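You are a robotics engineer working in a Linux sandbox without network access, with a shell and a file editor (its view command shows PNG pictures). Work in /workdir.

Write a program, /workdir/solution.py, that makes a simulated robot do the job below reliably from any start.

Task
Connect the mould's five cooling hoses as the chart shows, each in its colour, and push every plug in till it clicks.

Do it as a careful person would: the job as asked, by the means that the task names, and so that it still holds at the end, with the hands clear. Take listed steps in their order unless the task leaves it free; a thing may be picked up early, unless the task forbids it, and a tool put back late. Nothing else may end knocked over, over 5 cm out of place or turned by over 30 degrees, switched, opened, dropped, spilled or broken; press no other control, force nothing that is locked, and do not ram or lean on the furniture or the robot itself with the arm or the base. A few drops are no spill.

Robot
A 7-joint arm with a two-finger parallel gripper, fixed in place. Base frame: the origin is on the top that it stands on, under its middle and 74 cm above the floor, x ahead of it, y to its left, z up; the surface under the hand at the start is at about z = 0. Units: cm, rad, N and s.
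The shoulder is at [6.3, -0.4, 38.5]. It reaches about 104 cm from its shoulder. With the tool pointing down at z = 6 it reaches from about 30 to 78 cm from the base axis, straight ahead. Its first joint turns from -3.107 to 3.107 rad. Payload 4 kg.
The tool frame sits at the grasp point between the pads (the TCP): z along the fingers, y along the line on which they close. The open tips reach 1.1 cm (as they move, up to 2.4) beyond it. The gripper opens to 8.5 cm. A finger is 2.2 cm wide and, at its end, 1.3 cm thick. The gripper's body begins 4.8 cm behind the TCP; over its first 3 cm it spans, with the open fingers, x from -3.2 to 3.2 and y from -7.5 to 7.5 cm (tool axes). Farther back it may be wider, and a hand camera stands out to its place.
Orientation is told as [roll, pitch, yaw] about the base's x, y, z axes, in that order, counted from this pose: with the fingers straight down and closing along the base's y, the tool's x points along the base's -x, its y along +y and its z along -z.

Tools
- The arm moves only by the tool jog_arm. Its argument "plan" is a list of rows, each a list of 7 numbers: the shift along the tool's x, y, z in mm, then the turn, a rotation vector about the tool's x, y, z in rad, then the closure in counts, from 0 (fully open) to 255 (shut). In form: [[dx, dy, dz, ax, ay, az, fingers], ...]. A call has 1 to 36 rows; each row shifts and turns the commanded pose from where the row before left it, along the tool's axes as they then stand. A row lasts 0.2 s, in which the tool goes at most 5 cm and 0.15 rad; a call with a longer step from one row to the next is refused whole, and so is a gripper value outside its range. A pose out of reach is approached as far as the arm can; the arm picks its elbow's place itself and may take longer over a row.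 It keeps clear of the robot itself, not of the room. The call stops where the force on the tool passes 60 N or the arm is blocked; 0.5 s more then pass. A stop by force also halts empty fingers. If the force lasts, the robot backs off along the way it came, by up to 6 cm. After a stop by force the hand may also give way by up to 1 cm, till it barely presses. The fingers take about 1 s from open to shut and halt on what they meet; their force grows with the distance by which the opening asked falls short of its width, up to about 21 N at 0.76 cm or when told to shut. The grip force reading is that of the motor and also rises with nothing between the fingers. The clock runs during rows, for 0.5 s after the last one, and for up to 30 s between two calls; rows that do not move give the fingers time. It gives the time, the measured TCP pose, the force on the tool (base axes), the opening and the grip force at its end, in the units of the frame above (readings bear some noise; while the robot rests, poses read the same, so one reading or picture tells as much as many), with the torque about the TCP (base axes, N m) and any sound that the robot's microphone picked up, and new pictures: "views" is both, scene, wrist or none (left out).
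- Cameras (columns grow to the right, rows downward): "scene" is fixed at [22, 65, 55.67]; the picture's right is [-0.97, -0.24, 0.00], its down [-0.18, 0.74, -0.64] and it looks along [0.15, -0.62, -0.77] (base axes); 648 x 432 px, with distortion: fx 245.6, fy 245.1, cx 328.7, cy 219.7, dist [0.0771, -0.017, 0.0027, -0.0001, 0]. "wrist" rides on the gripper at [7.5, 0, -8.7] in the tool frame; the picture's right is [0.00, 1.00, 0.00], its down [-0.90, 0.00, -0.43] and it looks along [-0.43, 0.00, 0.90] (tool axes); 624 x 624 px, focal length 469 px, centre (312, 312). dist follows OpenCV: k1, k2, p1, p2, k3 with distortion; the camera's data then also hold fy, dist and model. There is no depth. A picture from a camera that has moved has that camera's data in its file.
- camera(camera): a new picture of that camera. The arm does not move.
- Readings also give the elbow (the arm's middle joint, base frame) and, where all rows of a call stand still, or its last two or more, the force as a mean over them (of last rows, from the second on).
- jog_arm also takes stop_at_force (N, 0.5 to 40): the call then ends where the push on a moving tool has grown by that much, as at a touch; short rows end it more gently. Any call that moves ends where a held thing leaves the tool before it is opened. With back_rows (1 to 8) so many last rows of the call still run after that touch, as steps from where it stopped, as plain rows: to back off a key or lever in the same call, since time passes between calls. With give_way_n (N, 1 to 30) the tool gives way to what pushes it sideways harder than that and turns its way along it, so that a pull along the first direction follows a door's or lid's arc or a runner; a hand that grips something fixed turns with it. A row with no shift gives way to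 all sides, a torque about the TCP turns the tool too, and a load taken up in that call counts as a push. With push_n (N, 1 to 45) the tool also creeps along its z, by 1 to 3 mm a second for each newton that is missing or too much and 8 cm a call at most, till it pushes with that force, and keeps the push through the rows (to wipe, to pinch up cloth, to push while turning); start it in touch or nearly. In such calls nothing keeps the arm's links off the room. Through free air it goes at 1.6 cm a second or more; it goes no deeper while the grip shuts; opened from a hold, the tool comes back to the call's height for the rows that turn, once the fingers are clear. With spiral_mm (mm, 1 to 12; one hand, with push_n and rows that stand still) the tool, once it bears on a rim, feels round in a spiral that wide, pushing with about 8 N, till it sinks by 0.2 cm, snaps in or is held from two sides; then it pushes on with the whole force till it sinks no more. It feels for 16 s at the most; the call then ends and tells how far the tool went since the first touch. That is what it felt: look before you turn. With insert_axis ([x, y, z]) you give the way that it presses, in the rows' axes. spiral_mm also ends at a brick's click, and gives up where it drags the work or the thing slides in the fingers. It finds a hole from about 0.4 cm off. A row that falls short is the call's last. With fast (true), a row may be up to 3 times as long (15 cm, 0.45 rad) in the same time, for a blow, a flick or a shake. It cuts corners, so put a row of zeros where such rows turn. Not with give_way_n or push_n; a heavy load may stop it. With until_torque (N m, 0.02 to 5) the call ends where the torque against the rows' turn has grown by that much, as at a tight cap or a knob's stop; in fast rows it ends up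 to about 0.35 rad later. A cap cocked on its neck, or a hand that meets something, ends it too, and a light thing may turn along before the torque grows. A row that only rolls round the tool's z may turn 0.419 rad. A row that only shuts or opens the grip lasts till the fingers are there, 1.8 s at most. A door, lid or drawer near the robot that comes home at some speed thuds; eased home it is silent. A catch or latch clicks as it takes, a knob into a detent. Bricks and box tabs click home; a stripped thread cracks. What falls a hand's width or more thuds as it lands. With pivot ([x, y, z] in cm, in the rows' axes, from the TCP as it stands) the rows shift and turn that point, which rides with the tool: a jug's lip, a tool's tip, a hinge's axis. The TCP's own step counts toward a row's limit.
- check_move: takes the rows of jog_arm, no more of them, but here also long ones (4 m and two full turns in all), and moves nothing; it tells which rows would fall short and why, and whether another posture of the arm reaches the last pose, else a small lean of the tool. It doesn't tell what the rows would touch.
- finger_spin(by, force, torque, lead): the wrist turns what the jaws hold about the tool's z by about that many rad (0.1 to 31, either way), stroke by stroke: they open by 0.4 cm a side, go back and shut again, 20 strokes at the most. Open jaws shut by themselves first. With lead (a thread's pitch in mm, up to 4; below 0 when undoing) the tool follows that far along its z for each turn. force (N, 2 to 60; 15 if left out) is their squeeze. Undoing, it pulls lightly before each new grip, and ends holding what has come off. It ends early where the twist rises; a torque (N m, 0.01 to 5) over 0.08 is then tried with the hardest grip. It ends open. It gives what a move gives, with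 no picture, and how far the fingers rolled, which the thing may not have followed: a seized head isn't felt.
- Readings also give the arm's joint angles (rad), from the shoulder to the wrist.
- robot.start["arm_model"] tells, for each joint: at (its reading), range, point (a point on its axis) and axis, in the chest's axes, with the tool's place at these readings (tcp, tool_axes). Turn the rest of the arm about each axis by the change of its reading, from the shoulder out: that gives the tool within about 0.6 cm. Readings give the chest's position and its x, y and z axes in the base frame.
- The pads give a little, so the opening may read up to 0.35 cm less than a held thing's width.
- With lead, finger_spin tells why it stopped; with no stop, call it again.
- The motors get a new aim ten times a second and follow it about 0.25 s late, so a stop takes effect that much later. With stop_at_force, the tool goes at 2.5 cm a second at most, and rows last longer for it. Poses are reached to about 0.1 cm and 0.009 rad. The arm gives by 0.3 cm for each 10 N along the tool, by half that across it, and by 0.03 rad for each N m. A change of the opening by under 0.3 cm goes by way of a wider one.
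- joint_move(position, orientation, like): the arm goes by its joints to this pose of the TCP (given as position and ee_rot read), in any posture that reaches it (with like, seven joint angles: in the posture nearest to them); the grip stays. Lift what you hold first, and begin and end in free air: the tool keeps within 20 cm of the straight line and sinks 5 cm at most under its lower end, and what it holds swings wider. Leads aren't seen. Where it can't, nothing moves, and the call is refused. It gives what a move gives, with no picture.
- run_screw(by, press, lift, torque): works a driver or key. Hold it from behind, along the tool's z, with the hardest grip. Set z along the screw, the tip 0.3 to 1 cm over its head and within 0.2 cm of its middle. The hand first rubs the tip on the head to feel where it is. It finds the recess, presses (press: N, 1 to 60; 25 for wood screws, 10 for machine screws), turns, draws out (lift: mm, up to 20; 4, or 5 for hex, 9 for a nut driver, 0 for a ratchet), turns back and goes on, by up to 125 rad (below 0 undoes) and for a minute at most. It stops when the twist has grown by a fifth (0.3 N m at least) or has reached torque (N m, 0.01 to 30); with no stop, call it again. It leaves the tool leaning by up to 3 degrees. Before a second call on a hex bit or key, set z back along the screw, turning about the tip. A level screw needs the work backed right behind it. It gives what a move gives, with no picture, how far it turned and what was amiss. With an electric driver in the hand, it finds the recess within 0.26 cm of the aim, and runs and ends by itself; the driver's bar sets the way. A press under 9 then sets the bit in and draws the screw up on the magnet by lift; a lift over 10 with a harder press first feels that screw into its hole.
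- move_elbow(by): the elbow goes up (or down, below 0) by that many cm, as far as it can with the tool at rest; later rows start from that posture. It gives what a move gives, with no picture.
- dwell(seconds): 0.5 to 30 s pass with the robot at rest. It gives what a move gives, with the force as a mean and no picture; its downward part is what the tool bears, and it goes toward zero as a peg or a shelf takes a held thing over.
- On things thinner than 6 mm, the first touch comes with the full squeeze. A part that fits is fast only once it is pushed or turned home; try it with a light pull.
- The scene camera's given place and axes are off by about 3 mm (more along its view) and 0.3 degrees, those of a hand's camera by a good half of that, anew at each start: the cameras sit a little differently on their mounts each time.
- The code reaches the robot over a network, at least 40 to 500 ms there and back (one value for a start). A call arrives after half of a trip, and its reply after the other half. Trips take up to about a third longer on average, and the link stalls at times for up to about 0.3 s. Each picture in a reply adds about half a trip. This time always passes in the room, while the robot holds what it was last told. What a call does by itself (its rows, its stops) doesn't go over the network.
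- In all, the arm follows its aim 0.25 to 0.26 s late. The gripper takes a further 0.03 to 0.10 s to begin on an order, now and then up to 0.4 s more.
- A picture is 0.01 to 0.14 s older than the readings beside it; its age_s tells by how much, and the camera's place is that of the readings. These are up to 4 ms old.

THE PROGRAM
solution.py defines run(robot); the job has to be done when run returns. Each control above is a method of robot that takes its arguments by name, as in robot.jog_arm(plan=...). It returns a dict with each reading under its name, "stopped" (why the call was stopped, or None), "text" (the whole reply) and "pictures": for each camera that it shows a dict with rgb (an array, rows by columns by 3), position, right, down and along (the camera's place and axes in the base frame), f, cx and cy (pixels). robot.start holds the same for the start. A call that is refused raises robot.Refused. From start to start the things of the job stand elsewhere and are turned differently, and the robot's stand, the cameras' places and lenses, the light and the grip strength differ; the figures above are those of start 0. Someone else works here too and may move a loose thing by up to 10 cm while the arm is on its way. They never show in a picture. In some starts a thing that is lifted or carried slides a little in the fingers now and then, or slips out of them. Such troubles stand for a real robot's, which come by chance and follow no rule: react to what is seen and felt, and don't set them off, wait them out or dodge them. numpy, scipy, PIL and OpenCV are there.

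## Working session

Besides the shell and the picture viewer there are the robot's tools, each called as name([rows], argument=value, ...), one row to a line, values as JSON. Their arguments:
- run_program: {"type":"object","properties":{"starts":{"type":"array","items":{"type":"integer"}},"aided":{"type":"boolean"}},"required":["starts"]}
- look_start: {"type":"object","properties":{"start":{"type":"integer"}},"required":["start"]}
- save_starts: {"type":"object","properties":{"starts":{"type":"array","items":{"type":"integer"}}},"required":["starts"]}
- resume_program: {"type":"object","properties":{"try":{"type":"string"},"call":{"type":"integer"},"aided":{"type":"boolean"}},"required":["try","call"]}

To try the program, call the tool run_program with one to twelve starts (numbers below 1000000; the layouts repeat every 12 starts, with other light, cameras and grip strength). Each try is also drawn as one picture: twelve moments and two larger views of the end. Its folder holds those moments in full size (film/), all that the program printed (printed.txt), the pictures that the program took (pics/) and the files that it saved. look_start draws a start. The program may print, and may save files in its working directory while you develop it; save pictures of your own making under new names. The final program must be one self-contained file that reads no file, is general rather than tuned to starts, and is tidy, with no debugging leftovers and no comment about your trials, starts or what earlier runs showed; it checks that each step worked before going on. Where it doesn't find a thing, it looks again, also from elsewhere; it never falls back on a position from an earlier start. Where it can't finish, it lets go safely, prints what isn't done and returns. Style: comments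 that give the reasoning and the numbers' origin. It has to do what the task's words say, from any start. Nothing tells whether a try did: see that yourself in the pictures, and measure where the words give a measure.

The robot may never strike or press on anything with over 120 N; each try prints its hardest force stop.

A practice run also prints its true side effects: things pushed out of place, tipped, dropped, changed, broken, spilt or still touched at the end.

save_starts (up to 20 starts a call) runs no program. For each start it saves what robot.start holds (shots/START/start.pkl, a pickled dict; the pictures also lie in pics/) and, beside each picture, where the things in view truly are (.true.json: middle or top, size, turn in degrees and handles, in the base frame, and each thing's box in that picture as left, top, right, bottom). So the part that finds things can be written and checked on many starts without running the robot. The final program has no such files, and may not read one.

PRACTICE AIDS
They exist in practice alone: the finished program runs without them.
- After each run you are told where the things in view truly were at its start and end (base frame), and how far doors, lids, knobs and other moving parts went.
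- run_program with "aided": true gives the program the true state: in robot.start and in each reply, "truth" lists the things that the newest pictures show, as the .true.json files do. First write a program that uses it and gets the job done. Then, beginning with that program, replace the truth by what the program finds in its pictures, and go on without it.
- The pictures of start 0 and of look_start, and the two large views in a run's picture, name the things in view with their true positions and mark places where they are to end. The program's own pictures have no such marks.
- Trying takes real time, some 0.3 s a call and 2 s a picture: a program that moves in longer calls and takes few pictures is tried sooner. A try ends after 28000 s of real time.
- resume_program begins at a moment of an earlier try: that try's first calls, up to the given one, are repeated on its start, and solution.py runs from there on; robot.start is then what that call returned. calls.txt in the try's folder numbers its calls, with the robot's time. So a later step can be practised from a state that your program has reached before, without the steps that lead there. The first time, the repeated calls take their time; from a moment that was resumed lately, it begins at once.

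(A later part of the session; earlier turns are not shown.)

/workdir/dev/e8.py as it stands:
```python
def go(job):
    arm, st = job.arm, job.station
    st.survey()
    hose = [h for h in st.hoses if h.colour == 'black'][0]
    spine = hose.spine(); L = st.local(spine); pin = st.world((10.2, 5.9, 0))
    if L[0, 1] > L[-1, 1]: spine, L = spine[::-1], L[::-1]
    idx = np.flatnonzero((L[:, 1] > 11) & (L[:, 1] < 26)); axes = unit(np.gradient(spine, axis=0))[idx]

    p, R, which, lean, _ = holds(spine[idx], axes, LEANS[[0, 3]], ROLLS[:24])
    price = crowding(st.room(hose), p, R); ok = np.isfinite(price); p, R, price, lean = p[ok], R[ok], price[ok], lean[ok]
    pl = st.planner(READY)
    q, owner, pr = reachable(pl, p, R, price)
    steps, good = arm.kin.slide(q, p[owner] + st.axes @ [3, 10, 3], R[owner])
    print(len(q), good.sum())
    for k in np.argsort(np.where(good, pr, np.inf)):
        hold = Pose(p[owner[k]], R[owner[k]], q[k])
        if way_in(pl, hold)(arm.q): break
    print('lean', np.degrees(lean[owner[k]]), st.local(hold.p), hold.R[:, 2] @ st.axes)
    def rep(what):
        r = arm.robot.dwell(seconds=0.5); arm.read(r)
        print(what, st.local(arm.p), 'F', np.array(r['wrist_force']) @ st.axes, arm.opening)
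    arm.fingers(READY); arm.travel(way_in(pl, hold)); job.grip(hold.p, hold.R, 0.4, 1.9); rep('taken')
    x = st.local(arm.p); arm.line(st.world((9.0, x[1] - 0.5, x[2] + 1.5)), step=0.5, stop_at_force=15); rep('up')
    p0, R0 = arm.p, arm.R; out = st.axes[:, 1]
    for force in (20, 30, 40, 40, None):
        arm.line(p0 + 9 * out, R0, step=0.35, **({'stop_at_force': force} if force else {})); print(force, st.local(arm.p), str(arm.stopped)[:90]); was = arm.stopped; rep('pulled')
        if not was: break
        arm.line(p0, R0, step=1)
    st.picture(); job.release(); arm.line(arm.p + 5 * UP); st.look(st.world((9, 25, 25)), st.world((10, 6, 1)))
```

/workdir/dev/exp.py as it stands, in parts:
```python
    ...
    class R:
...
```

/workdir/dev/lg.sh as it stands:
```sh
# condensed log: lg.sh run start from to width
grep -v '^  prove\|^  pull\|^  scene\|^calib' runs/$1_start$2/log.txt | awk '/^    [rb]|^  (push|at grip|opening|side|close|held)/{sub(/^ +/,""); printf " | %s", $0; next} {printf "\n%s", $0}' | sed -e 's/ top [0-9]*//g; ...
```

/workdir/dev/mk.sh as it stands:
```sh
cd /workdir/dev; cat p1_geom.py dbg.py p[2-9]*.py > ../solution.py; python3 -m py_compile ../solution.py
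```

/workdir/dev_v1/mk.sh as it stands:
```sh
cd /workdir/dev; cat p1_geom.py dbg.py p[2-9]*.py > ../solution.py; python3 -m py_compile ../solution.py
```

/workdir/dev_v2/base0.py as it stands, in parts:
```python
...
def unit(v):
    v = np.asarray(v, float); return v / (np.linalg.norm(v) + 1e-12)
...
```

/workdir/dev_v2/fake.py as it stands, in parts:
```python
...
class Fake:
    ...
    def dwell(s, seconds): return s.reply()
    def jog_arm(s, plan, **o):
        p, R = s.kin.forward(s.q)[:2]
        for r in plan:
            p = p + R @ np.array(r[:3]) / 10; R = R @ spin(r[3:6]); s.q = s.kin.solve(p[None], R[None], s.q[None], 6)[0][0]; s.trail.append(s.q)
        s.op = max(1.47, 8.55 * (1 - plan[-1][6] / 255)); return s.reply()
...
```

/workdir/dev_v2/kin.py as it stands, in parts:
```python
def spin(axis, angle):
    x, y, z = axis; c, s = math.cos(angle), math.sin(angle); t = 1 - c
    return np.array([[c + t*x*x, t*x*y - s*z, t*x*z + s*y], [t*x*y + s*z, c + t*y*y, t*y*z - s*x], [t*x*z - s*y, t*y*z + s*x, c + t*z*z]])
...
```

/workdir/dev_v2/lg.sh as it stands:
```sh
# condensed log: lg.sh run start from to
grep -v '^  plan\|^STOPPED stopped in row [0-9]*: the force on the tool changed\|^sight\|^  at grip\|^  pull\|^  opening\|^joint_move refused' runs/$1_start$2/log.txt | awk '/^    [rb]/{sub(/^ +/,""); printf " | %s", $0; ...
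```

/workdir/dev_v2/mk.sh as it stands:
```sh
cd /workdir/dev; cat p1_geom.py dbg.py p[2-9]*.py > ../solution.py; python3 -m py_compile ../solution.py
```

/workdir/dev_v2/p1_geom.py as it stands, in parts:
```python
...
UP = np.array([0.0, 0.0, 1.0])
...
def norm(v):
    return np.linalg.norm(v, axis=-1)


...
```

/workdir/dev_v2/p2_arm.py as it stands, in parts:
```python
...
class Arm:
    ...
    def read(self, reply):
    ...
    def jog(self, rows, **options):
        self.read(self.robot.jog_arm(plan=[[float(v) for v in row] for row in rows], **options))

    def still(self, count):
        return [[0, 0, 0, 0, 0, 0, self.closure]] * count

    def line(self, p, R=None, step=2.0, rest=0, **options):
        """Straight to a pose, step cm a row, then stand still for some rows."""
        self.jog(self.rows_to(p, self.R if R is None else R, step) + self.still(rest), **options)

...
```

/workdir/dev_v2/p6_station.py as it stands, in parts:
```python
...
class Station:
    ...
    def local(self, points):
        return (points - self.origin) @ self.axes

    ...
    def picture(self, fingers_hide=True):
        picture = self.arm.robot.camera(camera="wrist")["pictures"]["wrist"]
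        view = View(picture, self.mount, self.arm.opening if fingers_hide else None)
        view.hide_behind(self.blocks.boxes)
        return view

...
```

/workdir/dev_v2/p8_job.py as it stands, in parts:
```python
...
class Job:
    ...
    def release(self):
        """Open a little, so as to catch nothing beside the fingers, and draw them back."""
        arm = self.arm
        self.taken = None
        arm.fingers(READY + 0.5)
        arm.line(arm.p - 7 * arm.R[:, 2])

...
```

resume_program(try="018_start21", call=95)

```text
start 21: the program ran to its end; ended at 263 s after 47 calls; force stops 0; side effects: none; picture: runs/023_start21/film.png
truly, at the start (base frame, cm): blue hose middle [61.3, -32.3, 0.5]; hose plug middle [79.1, -47.7, 0.8], turned 134.0 degrees; hose plug middle [43.8, -16.6, 0.8], turned 151.0 degrees; red hose middle [46.8, -21.4, 0.5]; hose plug middle [65.6, -41.4, 0.8], turned 118.0 degrees; hose plug middle [28.4, -1.0, 0.8], turned 136.0 degrees; blue hose middle [41.9, -30.3, 0.5]; hose plug middle [61.5, -43.2, 0.8], turned 142.0 degrees; hose plug middle [22.4, -17.1, 0.8], turned 159.0 degrees; black hose middle [48.2, -43.7, 0.5]; hose plug middle [57.7, -56.1, 0.8], turned -108.0 degrees; hose plug middle [39.1, -31.1, 0.8], turned -59.0 degrees; red hose middle [48.6, -30.6, 0.5]; hose plug middle [69.6, -48.4, 0.8], turned 125.0 degrees; hose plug middle [28.0, -12.4, 0.8], turned 142.0 degrees
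truly, at the end (base frame, cm): blue hose middle [61.3, -32.3, 0.5]; hose plug middle [79.1, -47.7, 0.8], turned 127.0 degrees; hose plug middle [43.8, -16.6, 0.8], turned -175.0 degrees; red hose middle [46.9, -21.5, 0.5]; hose plug middle [65.5, -41.7, 0.8], turned -47.0 degrees; hose plug middle [28.5, -1.1, 0.8], turned -50.0 degrees; blue hose middle [42.3, -30.5, 0.5]; hose plug middle [61.8, -43.7, 0.8], turned -24.0 degrees; hose plug middle [22.8, -17.4, 0.8], turned -35.0 degrees; black hose middle [60.8, -43.5, 1.3]; hose plug middle [58.0, -56.0, 0.8], turned 15.0 degrees; hose plug middle [71.9, -33.3, 0.1], turned 18.0 degrees; red hose middle [48.6, -30.6, 0.5]; hose plug middle [69.6, -48.4, 0.8], turned 125.0 degrees; hose plug middle [28.0, -12.4, 0.8], turned 142.0 degrees; hose chart middle [31.5, -72.8, 13.3], turned 138.0 degrees
47 42
lean 25.0 [ 6.17 24.67  3.62] [-0.    0.57 -0.82]
taken [ 6.12 24.72  3.59] F [ 0.14  0.42 -0.4 ] 0.63
up [ 8.97 24.11  5.01] F [-0.64  0.64 -0.9 ] 0.63
20 [ 9.3  25.75  4.69] stopped in row 13: the force on the tool changed by as much as was asked; the commanded po
pulled [ 9.33 25.75  4.65] F [-0.56 -3.39  0.6 ] 0.63
30 [ 8.95 26.    3.37] stopped in row 26: the arm was blocked; the commanded pose is now the measured one
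pulled [ 8.98 26.02  3.42] F [-0.21 -4.6   1.5 ] 0.63
40 [ 9.28 25.99  3.47] stopped in row 25: the arm was blocked; the commanded pose is now the measured one
pulled [ 9.34 25.98  3.53] F [ 0.36 -4.17  1.2 ] 0.63
40 [ 9.32 25.97  3.37] stopped in row 25: the arm was blocked; the commanded pose is now the measured one
pulled [ 9.37 25.95  3.39] F [ 1.06 -2.9   1.9 ] 0.63
None [ 9.52 25.9   3.42] stopped in row 25: the arm was blocked; the commanded pose is now the measured one
pulled [ 9.49 25.93  3.45] F [ 0.22 -4.74  1.  ] 0.63
```

```bash
cd /workdir/dev; sed -i "s/LEANS\[\[0, 3\]\], ROLLS\[:24\]/np.radians([55, 62]), ROLLS[[0, 1, 23]]/; s/for force in (20, 30, 40, 40, None):/for force in (40, None, None):/; s/x\[2\] + 1.5/x[2] + 3.5/" e8.py; python - <<'E'
s = open('e8.py').read()
s = s.replace("    for force in (40", """    for k in range(16):
        arm.jog([[*(arm.R.T @ out * 6), 0, 0, 0, 255]]); was = arm.stopped; rep('step')
        if was: print(was); break
    arm.line(p0, R0, step=1)
    for force in (40""")
open('e8.py', 'w').write(s)
E
python exp.py 15 21 1 e8.py
```

```text
(no output)
```

resume_program(try="018_start21", call=95)

```text
start 21: the program crashed; ended at 180 s after 12 calls; force stops 0; side effects: none; picture: runs/024_start21/film.png
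truly, at the start (base frame, cm): blue hose middle [61.3, -32.3, 0.5]; hose plug middle [79.1, -47.7, 0.8], turned 134.0 degrees; hose plug middle [43.8, -16.6, 0.8], turned 151.0 degrees; red hose middle [46.8, -21.4, 0.5]; hose plug middle [65.6, -41.4, 0.8], turned 118.0 degrees; hose plug middle [28.4, -1.0, 0.8], turned 136.0 degrees; blue hose middle [41.9, -30.3, 0.5]; hose plug middle [61.5, -43.2, 0.8], turned 142.0 degrees; hose plug middle [22.4, -17.1, 0.8], turned 159.0 degrees; black hose middle [48.2, -43.7, 0.5]; hose plug middle [57.7, -56.1, 0.8], turned -108.0 degrees; hose plug middle [39.1, -31.1, 0.8], turned -59.0 degrees; red hose middle [48.6, -30.6, 0.5]; hose plug middle [69.6, -48.4, 0.8], turned 125.0 degrees; hose plug middle [28.0, -12.4, 0.8], turned 142.0 degrees
truly, at the end (base frame, cm): blue hose middle [61.3, -32.3, 0.5]; hose plug middle [79.1, -47.7, 0.8], turned 134.0 degrees; hose plug middle [43.8, -16.6, 0.8], turned 151.0 degrees; red hose middle [46.8, -21.4, 0.5]; hose plug middle [65.6, -41.4, 0.8], turned -46.0 degrees; hose plug middle [28.4, -1.0, 0.8], turned 136.0 degrees; blue hose middle [42.0, -30.3, 0.5]; hose plug middle [61.6, -43.3, 0.8], turned -34.0 degrees; hose plug middle [22.5, -17.1, 0.8], turned -35.0 degrees; black hose middle [59.8, -42.7, 1.1]; hose plug middle [57.9, -55.9, 0.8], turned -3.0 degrees; hose plug middle [69.5, -31.1, 0.3], turned 13.0 degrees; red hose middle [48.6, -30.6, 0.5]; hose plug middle [69.6, -48.4, 0.8], turned 125.0 degrees; hose plug middle [28.0, -12.4, 0.8], turned 142.0 degrees
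0 0
Traceback (most recent call last):
  File "solution.py", line 1859, in run
    go(job)
    ~~^^^^^
  File "solution.py", line 1877, in go
    print('lean', np.degrees(lean[owner[k]]), st.local(hold.p), hold.R[:, 2] @ st.axes)
                                        ^
UnboundLocalError: cannot access local variable 'k' where it is not associated with a value
```

```bash
cd /workdir/dev; sed -i "s/np.radians(\[55, 62\]), ROLLS\[\[0, 1, 23\]\]/LEANS[[0, 1, 3]], ROLLS[[0, 1, 23]]/" e8.py; python - <<'E'
s = open('e8.py').read()
s = s.replace("    p0, R0 = arm.p, arm.R; out", """    z = unit(st.axes @ [0, 0.87, -0.5]); R = spin(unit(np.cross(arm.R[:, 2], z)) * math.acos(arm.R[:, 2] @ z)) @ arm.R
    arm.line(arm.p - 2 * st.axes[:, 1], R, stop_at_force=10); print(arm.stopped); rep('tilted'); print(arm.R[:, 2] @ st.axes, arm.q)
    p0, R0 = arm.p, arm.R; out""")
s = s.replace("range(16)", "range(22)")
open('e8.py', 'w').write(s)
E
python exp.py 15 21 1 e8.py
```

```text
(no output)
```

resume_program(try="018_start21", call=95)

```text
start 21: the program crashed; ended at 209 s after 20 calls; force stops 0; side effects: none; picture: runs/025_start21/film.png
truly, at the start (base frame, cm): blue hose middle [61.3, -32.3, 0.5]; hose plug middle [79.1, -47.7, 0.8], turned 134.0 degrees; hose plug middle [43.8, -16.6, 0.8], turned 151.0 degrees; red hose middle [46.8, -21.4, 0.5]; hose plug middle [65.6, -41.4, 0.8], turned 118.0 degrees; hose plug middle [28.4, -1.0, 0.8], turned 136.0 degrees; blue hose middle [41.9, -30.3, 0.5]; hose plug middle [61.5, -43.2, 0.8], turned 142.0 degrees; hose plug middle [22.4, -17.1, 0.8], turned 159.0 degrees; black hose middle [48.2, -43.7, 0.5]; hose plug middle [57.7, -56.1, 0.8], turned -108.0 degrees; hose plug middle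 [39.1, -31.1, 0.8], turned -59.0 degrees; red hose middle [48.6, -30.6, 0.5]; hose plug middle [69.6, -48.4, 0.8], turned 125.0 degrees; hose plug middle [28.0, -12.4, 0.8], turned 142.0 degrees
truly, at the end (base frame, cm): blue hose middle [61.3, -32.3, 0.5]; hose plug middle [79.1, -47.7, 0.8], turned 134.0 degrees; hose plug middle [43.8, -16.6, 0.8], turned 151.0 degrees; red hose middle [46.8, -21.4, 0.5]; hose plug middle [65.6, -41.4, 0.8], turned -46.0 degrees; hose plug middle [28.4, -1.0, 0.8], turned 136.0 degrees; blue hose middle [42.0, -30.3, 0.5]; hose plug middle [61.6, -43.3, 0.8], turned -34.0 degrees; hose plug middle [22.5, -17.1, 0.8], turned -35.0 degrees; black hose middle [59.8, -42.7, 1.1]; hose plug middle [57.9, -55.9, 0.8], turned -3.0 degrees; hose plug middle [69.5, -31.1, 0.3], turned 12.0 degrees; red hose middle [48.6, -30.6, 0.5]; hose plug middle [69.6, -48.4, 0.8], turned 125.0 degrees; hose plug middle [28.0, -12.4, 0.8], turned 142.0 degrees
31 31
lean 35.0 [ 6.19 24.65  4.44] [ 0.03  0.6  -0.8 ]
Traceback (most recent call last):
  File "solution.py", line 1859, in run
    go(job)
    ~~^^^^^
  File "solution.py", line 1881, in go
    arm.fingers(READY); arm.travel(way_in(pl, hold)); job.grip(hold.p, hold.R, 0.4, 1.9); rep('taken')
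                                                      ~~~~~~~~^^^^^^^^^^^^^^^^^^^^^^^^^^
  File "solution.py", line 1669, in grip
    raise Stuck("the fingers didn't close on what they were to take")
<run_path>.Stuck: the fingers didn't close on what they were to take
```

```bash
cd /workdir; cat runs/025_start21/log.txt | cut -c1-200
```

```text
survey 1 4 views t 180 cpu 8
    red 0.14 [18 19  1] 0.89 [-36  15   1] 0.89 top 1
    red 0.38 shown 0.97 [11 21  1] 0.86 [-44  23   1] 0.00 top 1
    blue 0.18 [-22  23   1] 0.85 [25 26  1] 0.77 top 1
    blue 0.16 [ 9 17  1] 0.83 [-37   8   1] 0.89 top 1
    black 0.35 [15  5  1] 0.64 [ 6 30  2] 0.63 top 3
  at grip [-0.05 -0.04 -0.01] None
  opening 0.01
```

```bash
cd /workdir/dev; sed -i "s/    idx = np.flatnonzero/    spine[:, 2] = 1.1; idx = np.flatnonzero/" e8.py; python exp.py 15 21 1 e8.py
```

```text
(no output)
```

resume_program(try="018_start21", call=95)

```text
start 21: the program ran to its end; ended at 277 s after 66 calls; force stops 0; side effects: none; picture: runs/026_start21/film.png
truly, at the start (base frame, cm): blue hose middle [61.3, -32.3, 0.5]; hose plug middle [79.1, -47.7, 0.8], turned 134.0 degrees; hose plug middle [43.8, -16.6, 0.8], turned 151.0 degrees; red hose middle [46.8, -21.4, 0.5]; hose plug middle [65.6, -41.4, 0.8], turned 118.0 degrees; hose plug middle [28.4, -1.0, 0.8], turned 136.0 degrees; blue hose middle [41.9, -30.3, 0.5]; hose plug middle [61.5, -43.2, 0.8], turned 142.0 degrees; hose plug middle [22.4, -17.1, 0.8], turned 159.0 degrees; black hose middle [48.2, -43.7, 0.5]; hose plug middle [57.7, -56.1, 0.8], turned -108.0 degrees; hose plug middle [39.1, -31.1, 0.8], turned -59.0 degrees; red hose middle [48.6, -30.6, 0.5]; hose plug middle [69.6, -48.4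, 0.8], turned 125.0 degrees; hose plug middle [28.0, -12.4, 0.8], turned 142.0 degrees
truly, at the end (base frame, cm): blue hose middle [61.3, -32.3, 0.5]; hose plug middle [79.1, -47.7, 0.8], turned 134.0 degrees; hose plug middle [43.8, -16.6, 0.8], turned 151.0 degrees; red hose middle [46.8, -21.4, 0.5]; hose plug middle [65.6, -41.5, 0.8], turned -42.0 degrees; hose plug middle [28.4, -1.0, 0.8], turned 152.0 degrees; blue hose middle [43.1, -30.9, 0.5]; hose plug middle [62.7, -43.9, 0.8], turned -34.0 degrees; hose plug middle [23.5, -17.9, 0.8], turned -35.0 degrees; black hose middle [60.9, -43.5, 1.2]; hose plug middle [58.0, -56.0, 0.8], turned -34.0 degrees; hose plug middle [71.9, -33.3, 0.0], turned 20.0 degrees; red hose middle [48.7, -30.5, 0.5]; hose plug middle [69.6, -48.3, 0.8], turned -43.0 degrees; hose plug middle [28.0, -12.4, 0.8], turned -131.0 degrees; hose chart middle [31.5, -72.8, 13.3], turned 138.0 degrees
57 57
lean 35.0 [ 5.7  25.09  3.23] [ 0.24  0.56 -0.79]
taken [ 5.7  25.02  3.27] F [0.21 0.35 0.2 ] 0.67
up [ 8.96 24.61  6.65] F [ 0.35 -0.64 -1.3 ] 0.67
None
tilted [ 8.93 22.59  6.73] F [-0.14  0.99 -0.7 ] 0.67
[ 0.01  0.86 -0.5 ] [-0.97  1.66 -0.07  0.34 -0.95  1.49  2.18]
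step [ 8.95 23.19  6.73] F [0.63 1.77 0.5 ] 0.67
step [ 8.93 23.82  6.77] F [0.99 0.57 1.  ] 0.67
step [ 8.95 24.36  6.74] F [-0.85 -0.85 -1.4 ] 0.67
step [ 9.02 24.68  6.67] F [-0.7  -6.51 -2.9 ] 0.67
step [ 9.1  24.82  6.51] F [ -0.84 -10.75  -2.6 ] 0.67
step [ 9.1  24.95  6.41] F [  1.22 -15.34  -2.1 ] 0.67
step [ 9.22 25.04  6.33] F [  0.59 -18.95  -4.3 ] 0.67
step [ 9.26 25.11  6.27] F [  0.1  -25.81  -4.8 ] 0.67
step [ 9.18 25.24  5.96] F [  1.59 -28.57  -4.5 ] 0.67
step [ 9.02 25.04  5.44] F [-0.98 -5.38 -1.8 ] 0.67
stopped in row 1: the arm was blocked; the commanded pose is now the measured one
40 [ 8.15 25.32  3.75] stopped in row 25: the arm was blocked; the commanded pose is now the measured one
pulled [ 8.23 25.31  3.91] F [ 1.28 -6.08  0.  ] 0.67
None [ 8.29 25.24  3.67] stopped in row 25: the arm was blocked; the commanded pose is now the measured one
pulled [ 8.34 25.26  3.81] F [ 1.07 -5.73  0.5 ] 0.67
None [ 8.21 25.27  3.68] stopped in row 25: the arm was blocked; the commanded pose is now the measured one
pulled [ 8.27 25.28  3.86] F [  1.92 -12.09  -3.  ] 0.67
```

```bash
cd /workdir/dev; python - <<'E'
s = open('e8.py').read()
i = s.index("    for k in range(22)"); j = s.index("    st.picture(); job.release()")
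s = s[:i] + """    arm.line(p0 + 2 * out, step=0.5); rep('taut')
    for k in range(3):
        try: r = arm.robot.jog_arm(plan=arm.still(25), push_n=45, insert_axis=(arm.R.T @ out).tolist())
        except arm.robot.Refused as e: print(e); r = arm.robot.jog_arm(plan=arm.still(25), push_n=45)
        arm.read(r); print(st.local(arm.p), np.array(r['wrist_force']) @ st.axes, arm.stopped, arm.opening)
        if norm(arm.p - p0) > 6: break
    arm.line(p0, R0, step=1)
""" + s[j:]
open('e8.py', 'w').write(s)
E
python exp.py 15 21 1 e8.py
```

```text
(no output)
```

resume_program(try="018_start21", call=95)

```text
start 21: the program ran to its end; ended at 248 s after 42 calls; force stops 0; side effects: none; picture: runs/027_start21/film.png
truly, at the start (base frame, cm): blue hose middle [61.3, -32.3, 0.5]; hose plug middle [79.1, -47.7, 0.8], turned 134.0 degrees; hose plug middle [43.8, -16.6, 0.8], turned 151.0 degrees; red hose middle [46.8, -21.4, 0.5]; hose plug middle [65.6, -41.4, 0.8], turned 118.0 degrees; hose plug middle [28.4, -1.0, 0.8], turned 136.0 degrees; blue hose middle [41.9, -30.3, 0.5]; hose plug middle [61.5, -43.2, 0.8], turned 142.0 degrees; hose plug middle [22.4, -17.1, 0.8], turned 159.0 degrees; black hose middle [48.2, -43.7, 0.5]; hose plug middle [57.7, -56.1, 0.8], turned -108.0 degrees; hose plug middle [39.1, -31.1, 0.8], turned -59.0 degrees; red hose middle [48.6, -30.6, 0.5]; hose plug middle [69.6, -48.4, 0.8], turned 125.0 degrees; hose plug middle [28.0, -12.4, 0.8], turned 142.0 degrees
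truly, at the end (base frame, cm): blue hose middle [61.3, -32.3, 0.5]; hose plug middle [79.1, -47.7, 0.8], turned 134.0 degrees; hose plug middle [43.8, -16.6, 0.8], turned 151.0 degrees; red hose middle [46.9, -21.4, 0.5]; hose plug middle [65.9, -41.3, 0.8], turned -29.0 degrees; hose plug middle [28.4, -1.0, 0.8], turned -51.0 degrees; blue hose middle [42.2, -30.5, 0.5]; hose plug middle [61.8, -43.4, 0.8], turned -32.0 degrees; hose plug middle [22.7, -17.3, 0.8], turned -58.0 degrees; black hose middle [61.0, -43.6, 1.3]; hose plug middle [58.1, -55.8, 0.9], turned 27.0 degrees; hose plug middle [72.2, -33.5, 0.0], turned 49.0 degrees; red hose middle [48.6, -30.6, 0.5]; hose plug middle [69.6, -48.4, 0.8], turned 125.0 degrees; hose plug middle [28.0, -12.4, 0.8], turned 142.0 degrees; hose chart middle [31.5, -72.8, 13.3], turned 138.0 degrees
36 36
lean 25.0 [ 5.46 19.36  3.27] [ 0.23  0.43 -0.88]
taken [ 5.42 19.32  3.24] F [-0.14  1.41  0.5 ] 0.63
up [ 9.04 18.95  6.74] F [-1.27  0.85 -0.1 ] 0.63
stopped in row 7: the force on the tool changed by as much as was asked; the commanded pose now lies on the row's line, as far along as the tool got
tilted [ 9.07 17.36  6.84] F [-0.14  1.41 -0.1 ] 0.63
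[ 0.05  0.8  -0.6 ] [-1.04  1.55 -0.11  0.48 -0.82  1.4   2.25]
taut [ 9.06 18.75  6.75] F [-0.77 -5.73 -1.  ] 0.63
[ 7.97 19.47  3.96] [-0.49 -2.76  0.1 ] stopped in row 13: the arm was blocked; the commanded pose is now the measured one 0.63
[ 8.48 19.79  3.7 ] [-0.7  -4.81  1.  ] stopped in row 25: the arm was blocked (hand on something outside); the commanded pose is now the measured one 0.63
[ 9.07 20.13  3.73] [-0.28 -4.1   0.4 ] stopped in row 24: the arm was blocked; the commanded pose is now the measured one 0.63
```

```bash
cd /workdir/dev; python - <<'E'
s = open('e8.py').read()
s = s.replace("(L[:, 1] < 26)", "(L[:, 1] < 20)")
i = s.index("    z = unit(st.axes @ [0, 0.87"); j = s.index("    st.picture(); job.release()")
s = s[:i] + """    R0 = arm.R; tipz = 1.9 * R0[:, 2]; r0 = norm(arm.p + tipz - pin) - 0.5
    for k in range(24):
        az, el = np.radians([(60, 20), (115, 20), (90, 45)][k % 3])
        out = st.axes @ [-math.cos(az) * math.cos(el), math.sin(az) * math.cos(el), math.sin(el)]
        R = spin(UP * (math.pi / 2 - az) * 0.6) @ R0
        p0 = pin + r0 * out - 1.9 * R[:, 2]
        arm.line(p0 - out, R, step=1.5)
        arm.line(p0 + 4.5 * out, R, step=1, rest=3); was = arm.stopped
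        r = arm.robot.dwell(seconds=0.5); arm.read(r)
        print(k, '%.2f %.0f' % (norm(arm.p + 1.9 * arm.R[:, 2] - pin), norm(r['wrist_force'])), str(was)[17:40], end=' | ' if k % 3 < 2 else '\\n')
        if norm(r['wrist_force']) < 2 and not was and norm(arm.p + 1.9 * arm.R[:, 2] - pin) > r0 + 4: break
        arm.line(p0 - out, R, step=1.5)
""" + s[j:]
open('e8.py', 'w').write(s)
E
python exp.py 15 21 1 e8.py
```

```text
(no output)
```

resume_program(try="018_start21", call=95)

```text
start 21: the program ran to its end; ended at 391 s after 129 calls; force stops 0; side effects: none; picture: runs/028_start21/film.png
truly, at the start (base frame, cm): blue hose middle [61.3, -32.3, 0.5]; hose plug middle [79.1, -47.7, 0.8], turned 134.0 degrees; hose plug middle [43.8, -16.6, 0.8], turned 151.0 degrees; red hose middle [46.8, -21.4, 0.5]; hose plug middle [65.6, -41.4, 0.8], turned 118.0 degrees; hose plug middle [28.4, -1.0, 0.8], turned 136.0 degrees; blue hose middle [41.9, -30.3, 0.5]; hose plug middle [61.5, -43.2, 0.8], turned 142.0 degrees; hose plug middle [22.4, -17.1, 0.8], turned 159.0 degrees; black hose middle [48.2, -43.7, 0.5]; hose plug middle [57.7, -56.1, 0.8], turned -108.0 degrees; hose plug middle [39.1, -31.1, 0.8], turned -59.0 degrees; red hose middle [48.6, -30.6, 0.5]; hose plug middle [69.6, -48.4, 0.8], turned 125.0 degrees; hose plug middle [28.0, -12.4, 0.8], turned 142.0 degrees
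truly, at the end (base frame, cm): blue hose middle [61.4, -32.2, 0.5]; hose plug middle [79.1, -47.7, 0.8], turned -43.0 degrees; hose plug middle [43.8, -16.6, 0.8], turned -42.0 degrees; red hose middle [46.8, -21.3, 0.5]; hose plug middle [65.6, -41.4, 0.8], turned -47.0 degrees; hose plug middle [28.4, -1.0, 0.8], turned -65.0 degrees; blue hose middle [42.0, -30.4, 0.5]; hose plug middle [61.6, -43.3, 0.8], turned -34.0 degrees; hose plug middle [22.5, -17.1, 0.8], turned -35.0 degrees; black hose middle [61.4, -43.7, 1.3]; hose plug middle [58.3, -55.8, 0.8], turned 25.0 degrees; hose plug middle [71.5, -32.5, -0.2], turned 45.0 degrees; red hose middle [48.6, -30.6, 0.5]; hose plug middle [69.6, -48.4, 0.8], turned 125.0 degrees; hose plug middle [28.0, -12.4, 0.8], turned 142.0 degrees; hose chart middle [31.5, -72.8, 13.3], turned 138.0 degrees
10 10
lean 25.0 [ 5.62 19.18  3.27] [ 0.23  0.42 -0.88]
taken [ 5.63 19.2   3.24] F [-1.06  0.78  0.9 ] 0.66
up [ 9.06 18.69  6.74] F [-0.78  0.78 -0.6 ] 0.66
0 15.27 29  | 1 14.90 4  the arm was blocked; t | 2 15.05 4  the arm was blocked; t
3 15.22 30  | 4 14.88 4  the arm was blocked; t | 5 15.04 4  the arm was blocked; t
6 15.19 30  | 7 14.86 4  the arm was blocked; t | 8 15.07 4  the arm was blocked; t
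9 15.20 30  | 10 14.93 2  the arm was blocked; t | 11 15.11 3  the arm was blocked; t
12 15.19 31  | 13 14.91 2  the arm was blocked; t | 14 15.10 4  the arm was blocked; t
15 15.20 32  | 16 14.91 3  the arm was blocked; t | 17 15.03 4  the arm was blocked; t
18 15.23 31  | 19 14.93 3  the arm was blocked; t | 20 15.09 3  the arm was blocked; t
21 15.24 34  | 22 14.93 3  the arm was blocked; t | 23 15.11 3  the arm was blocked; t
```

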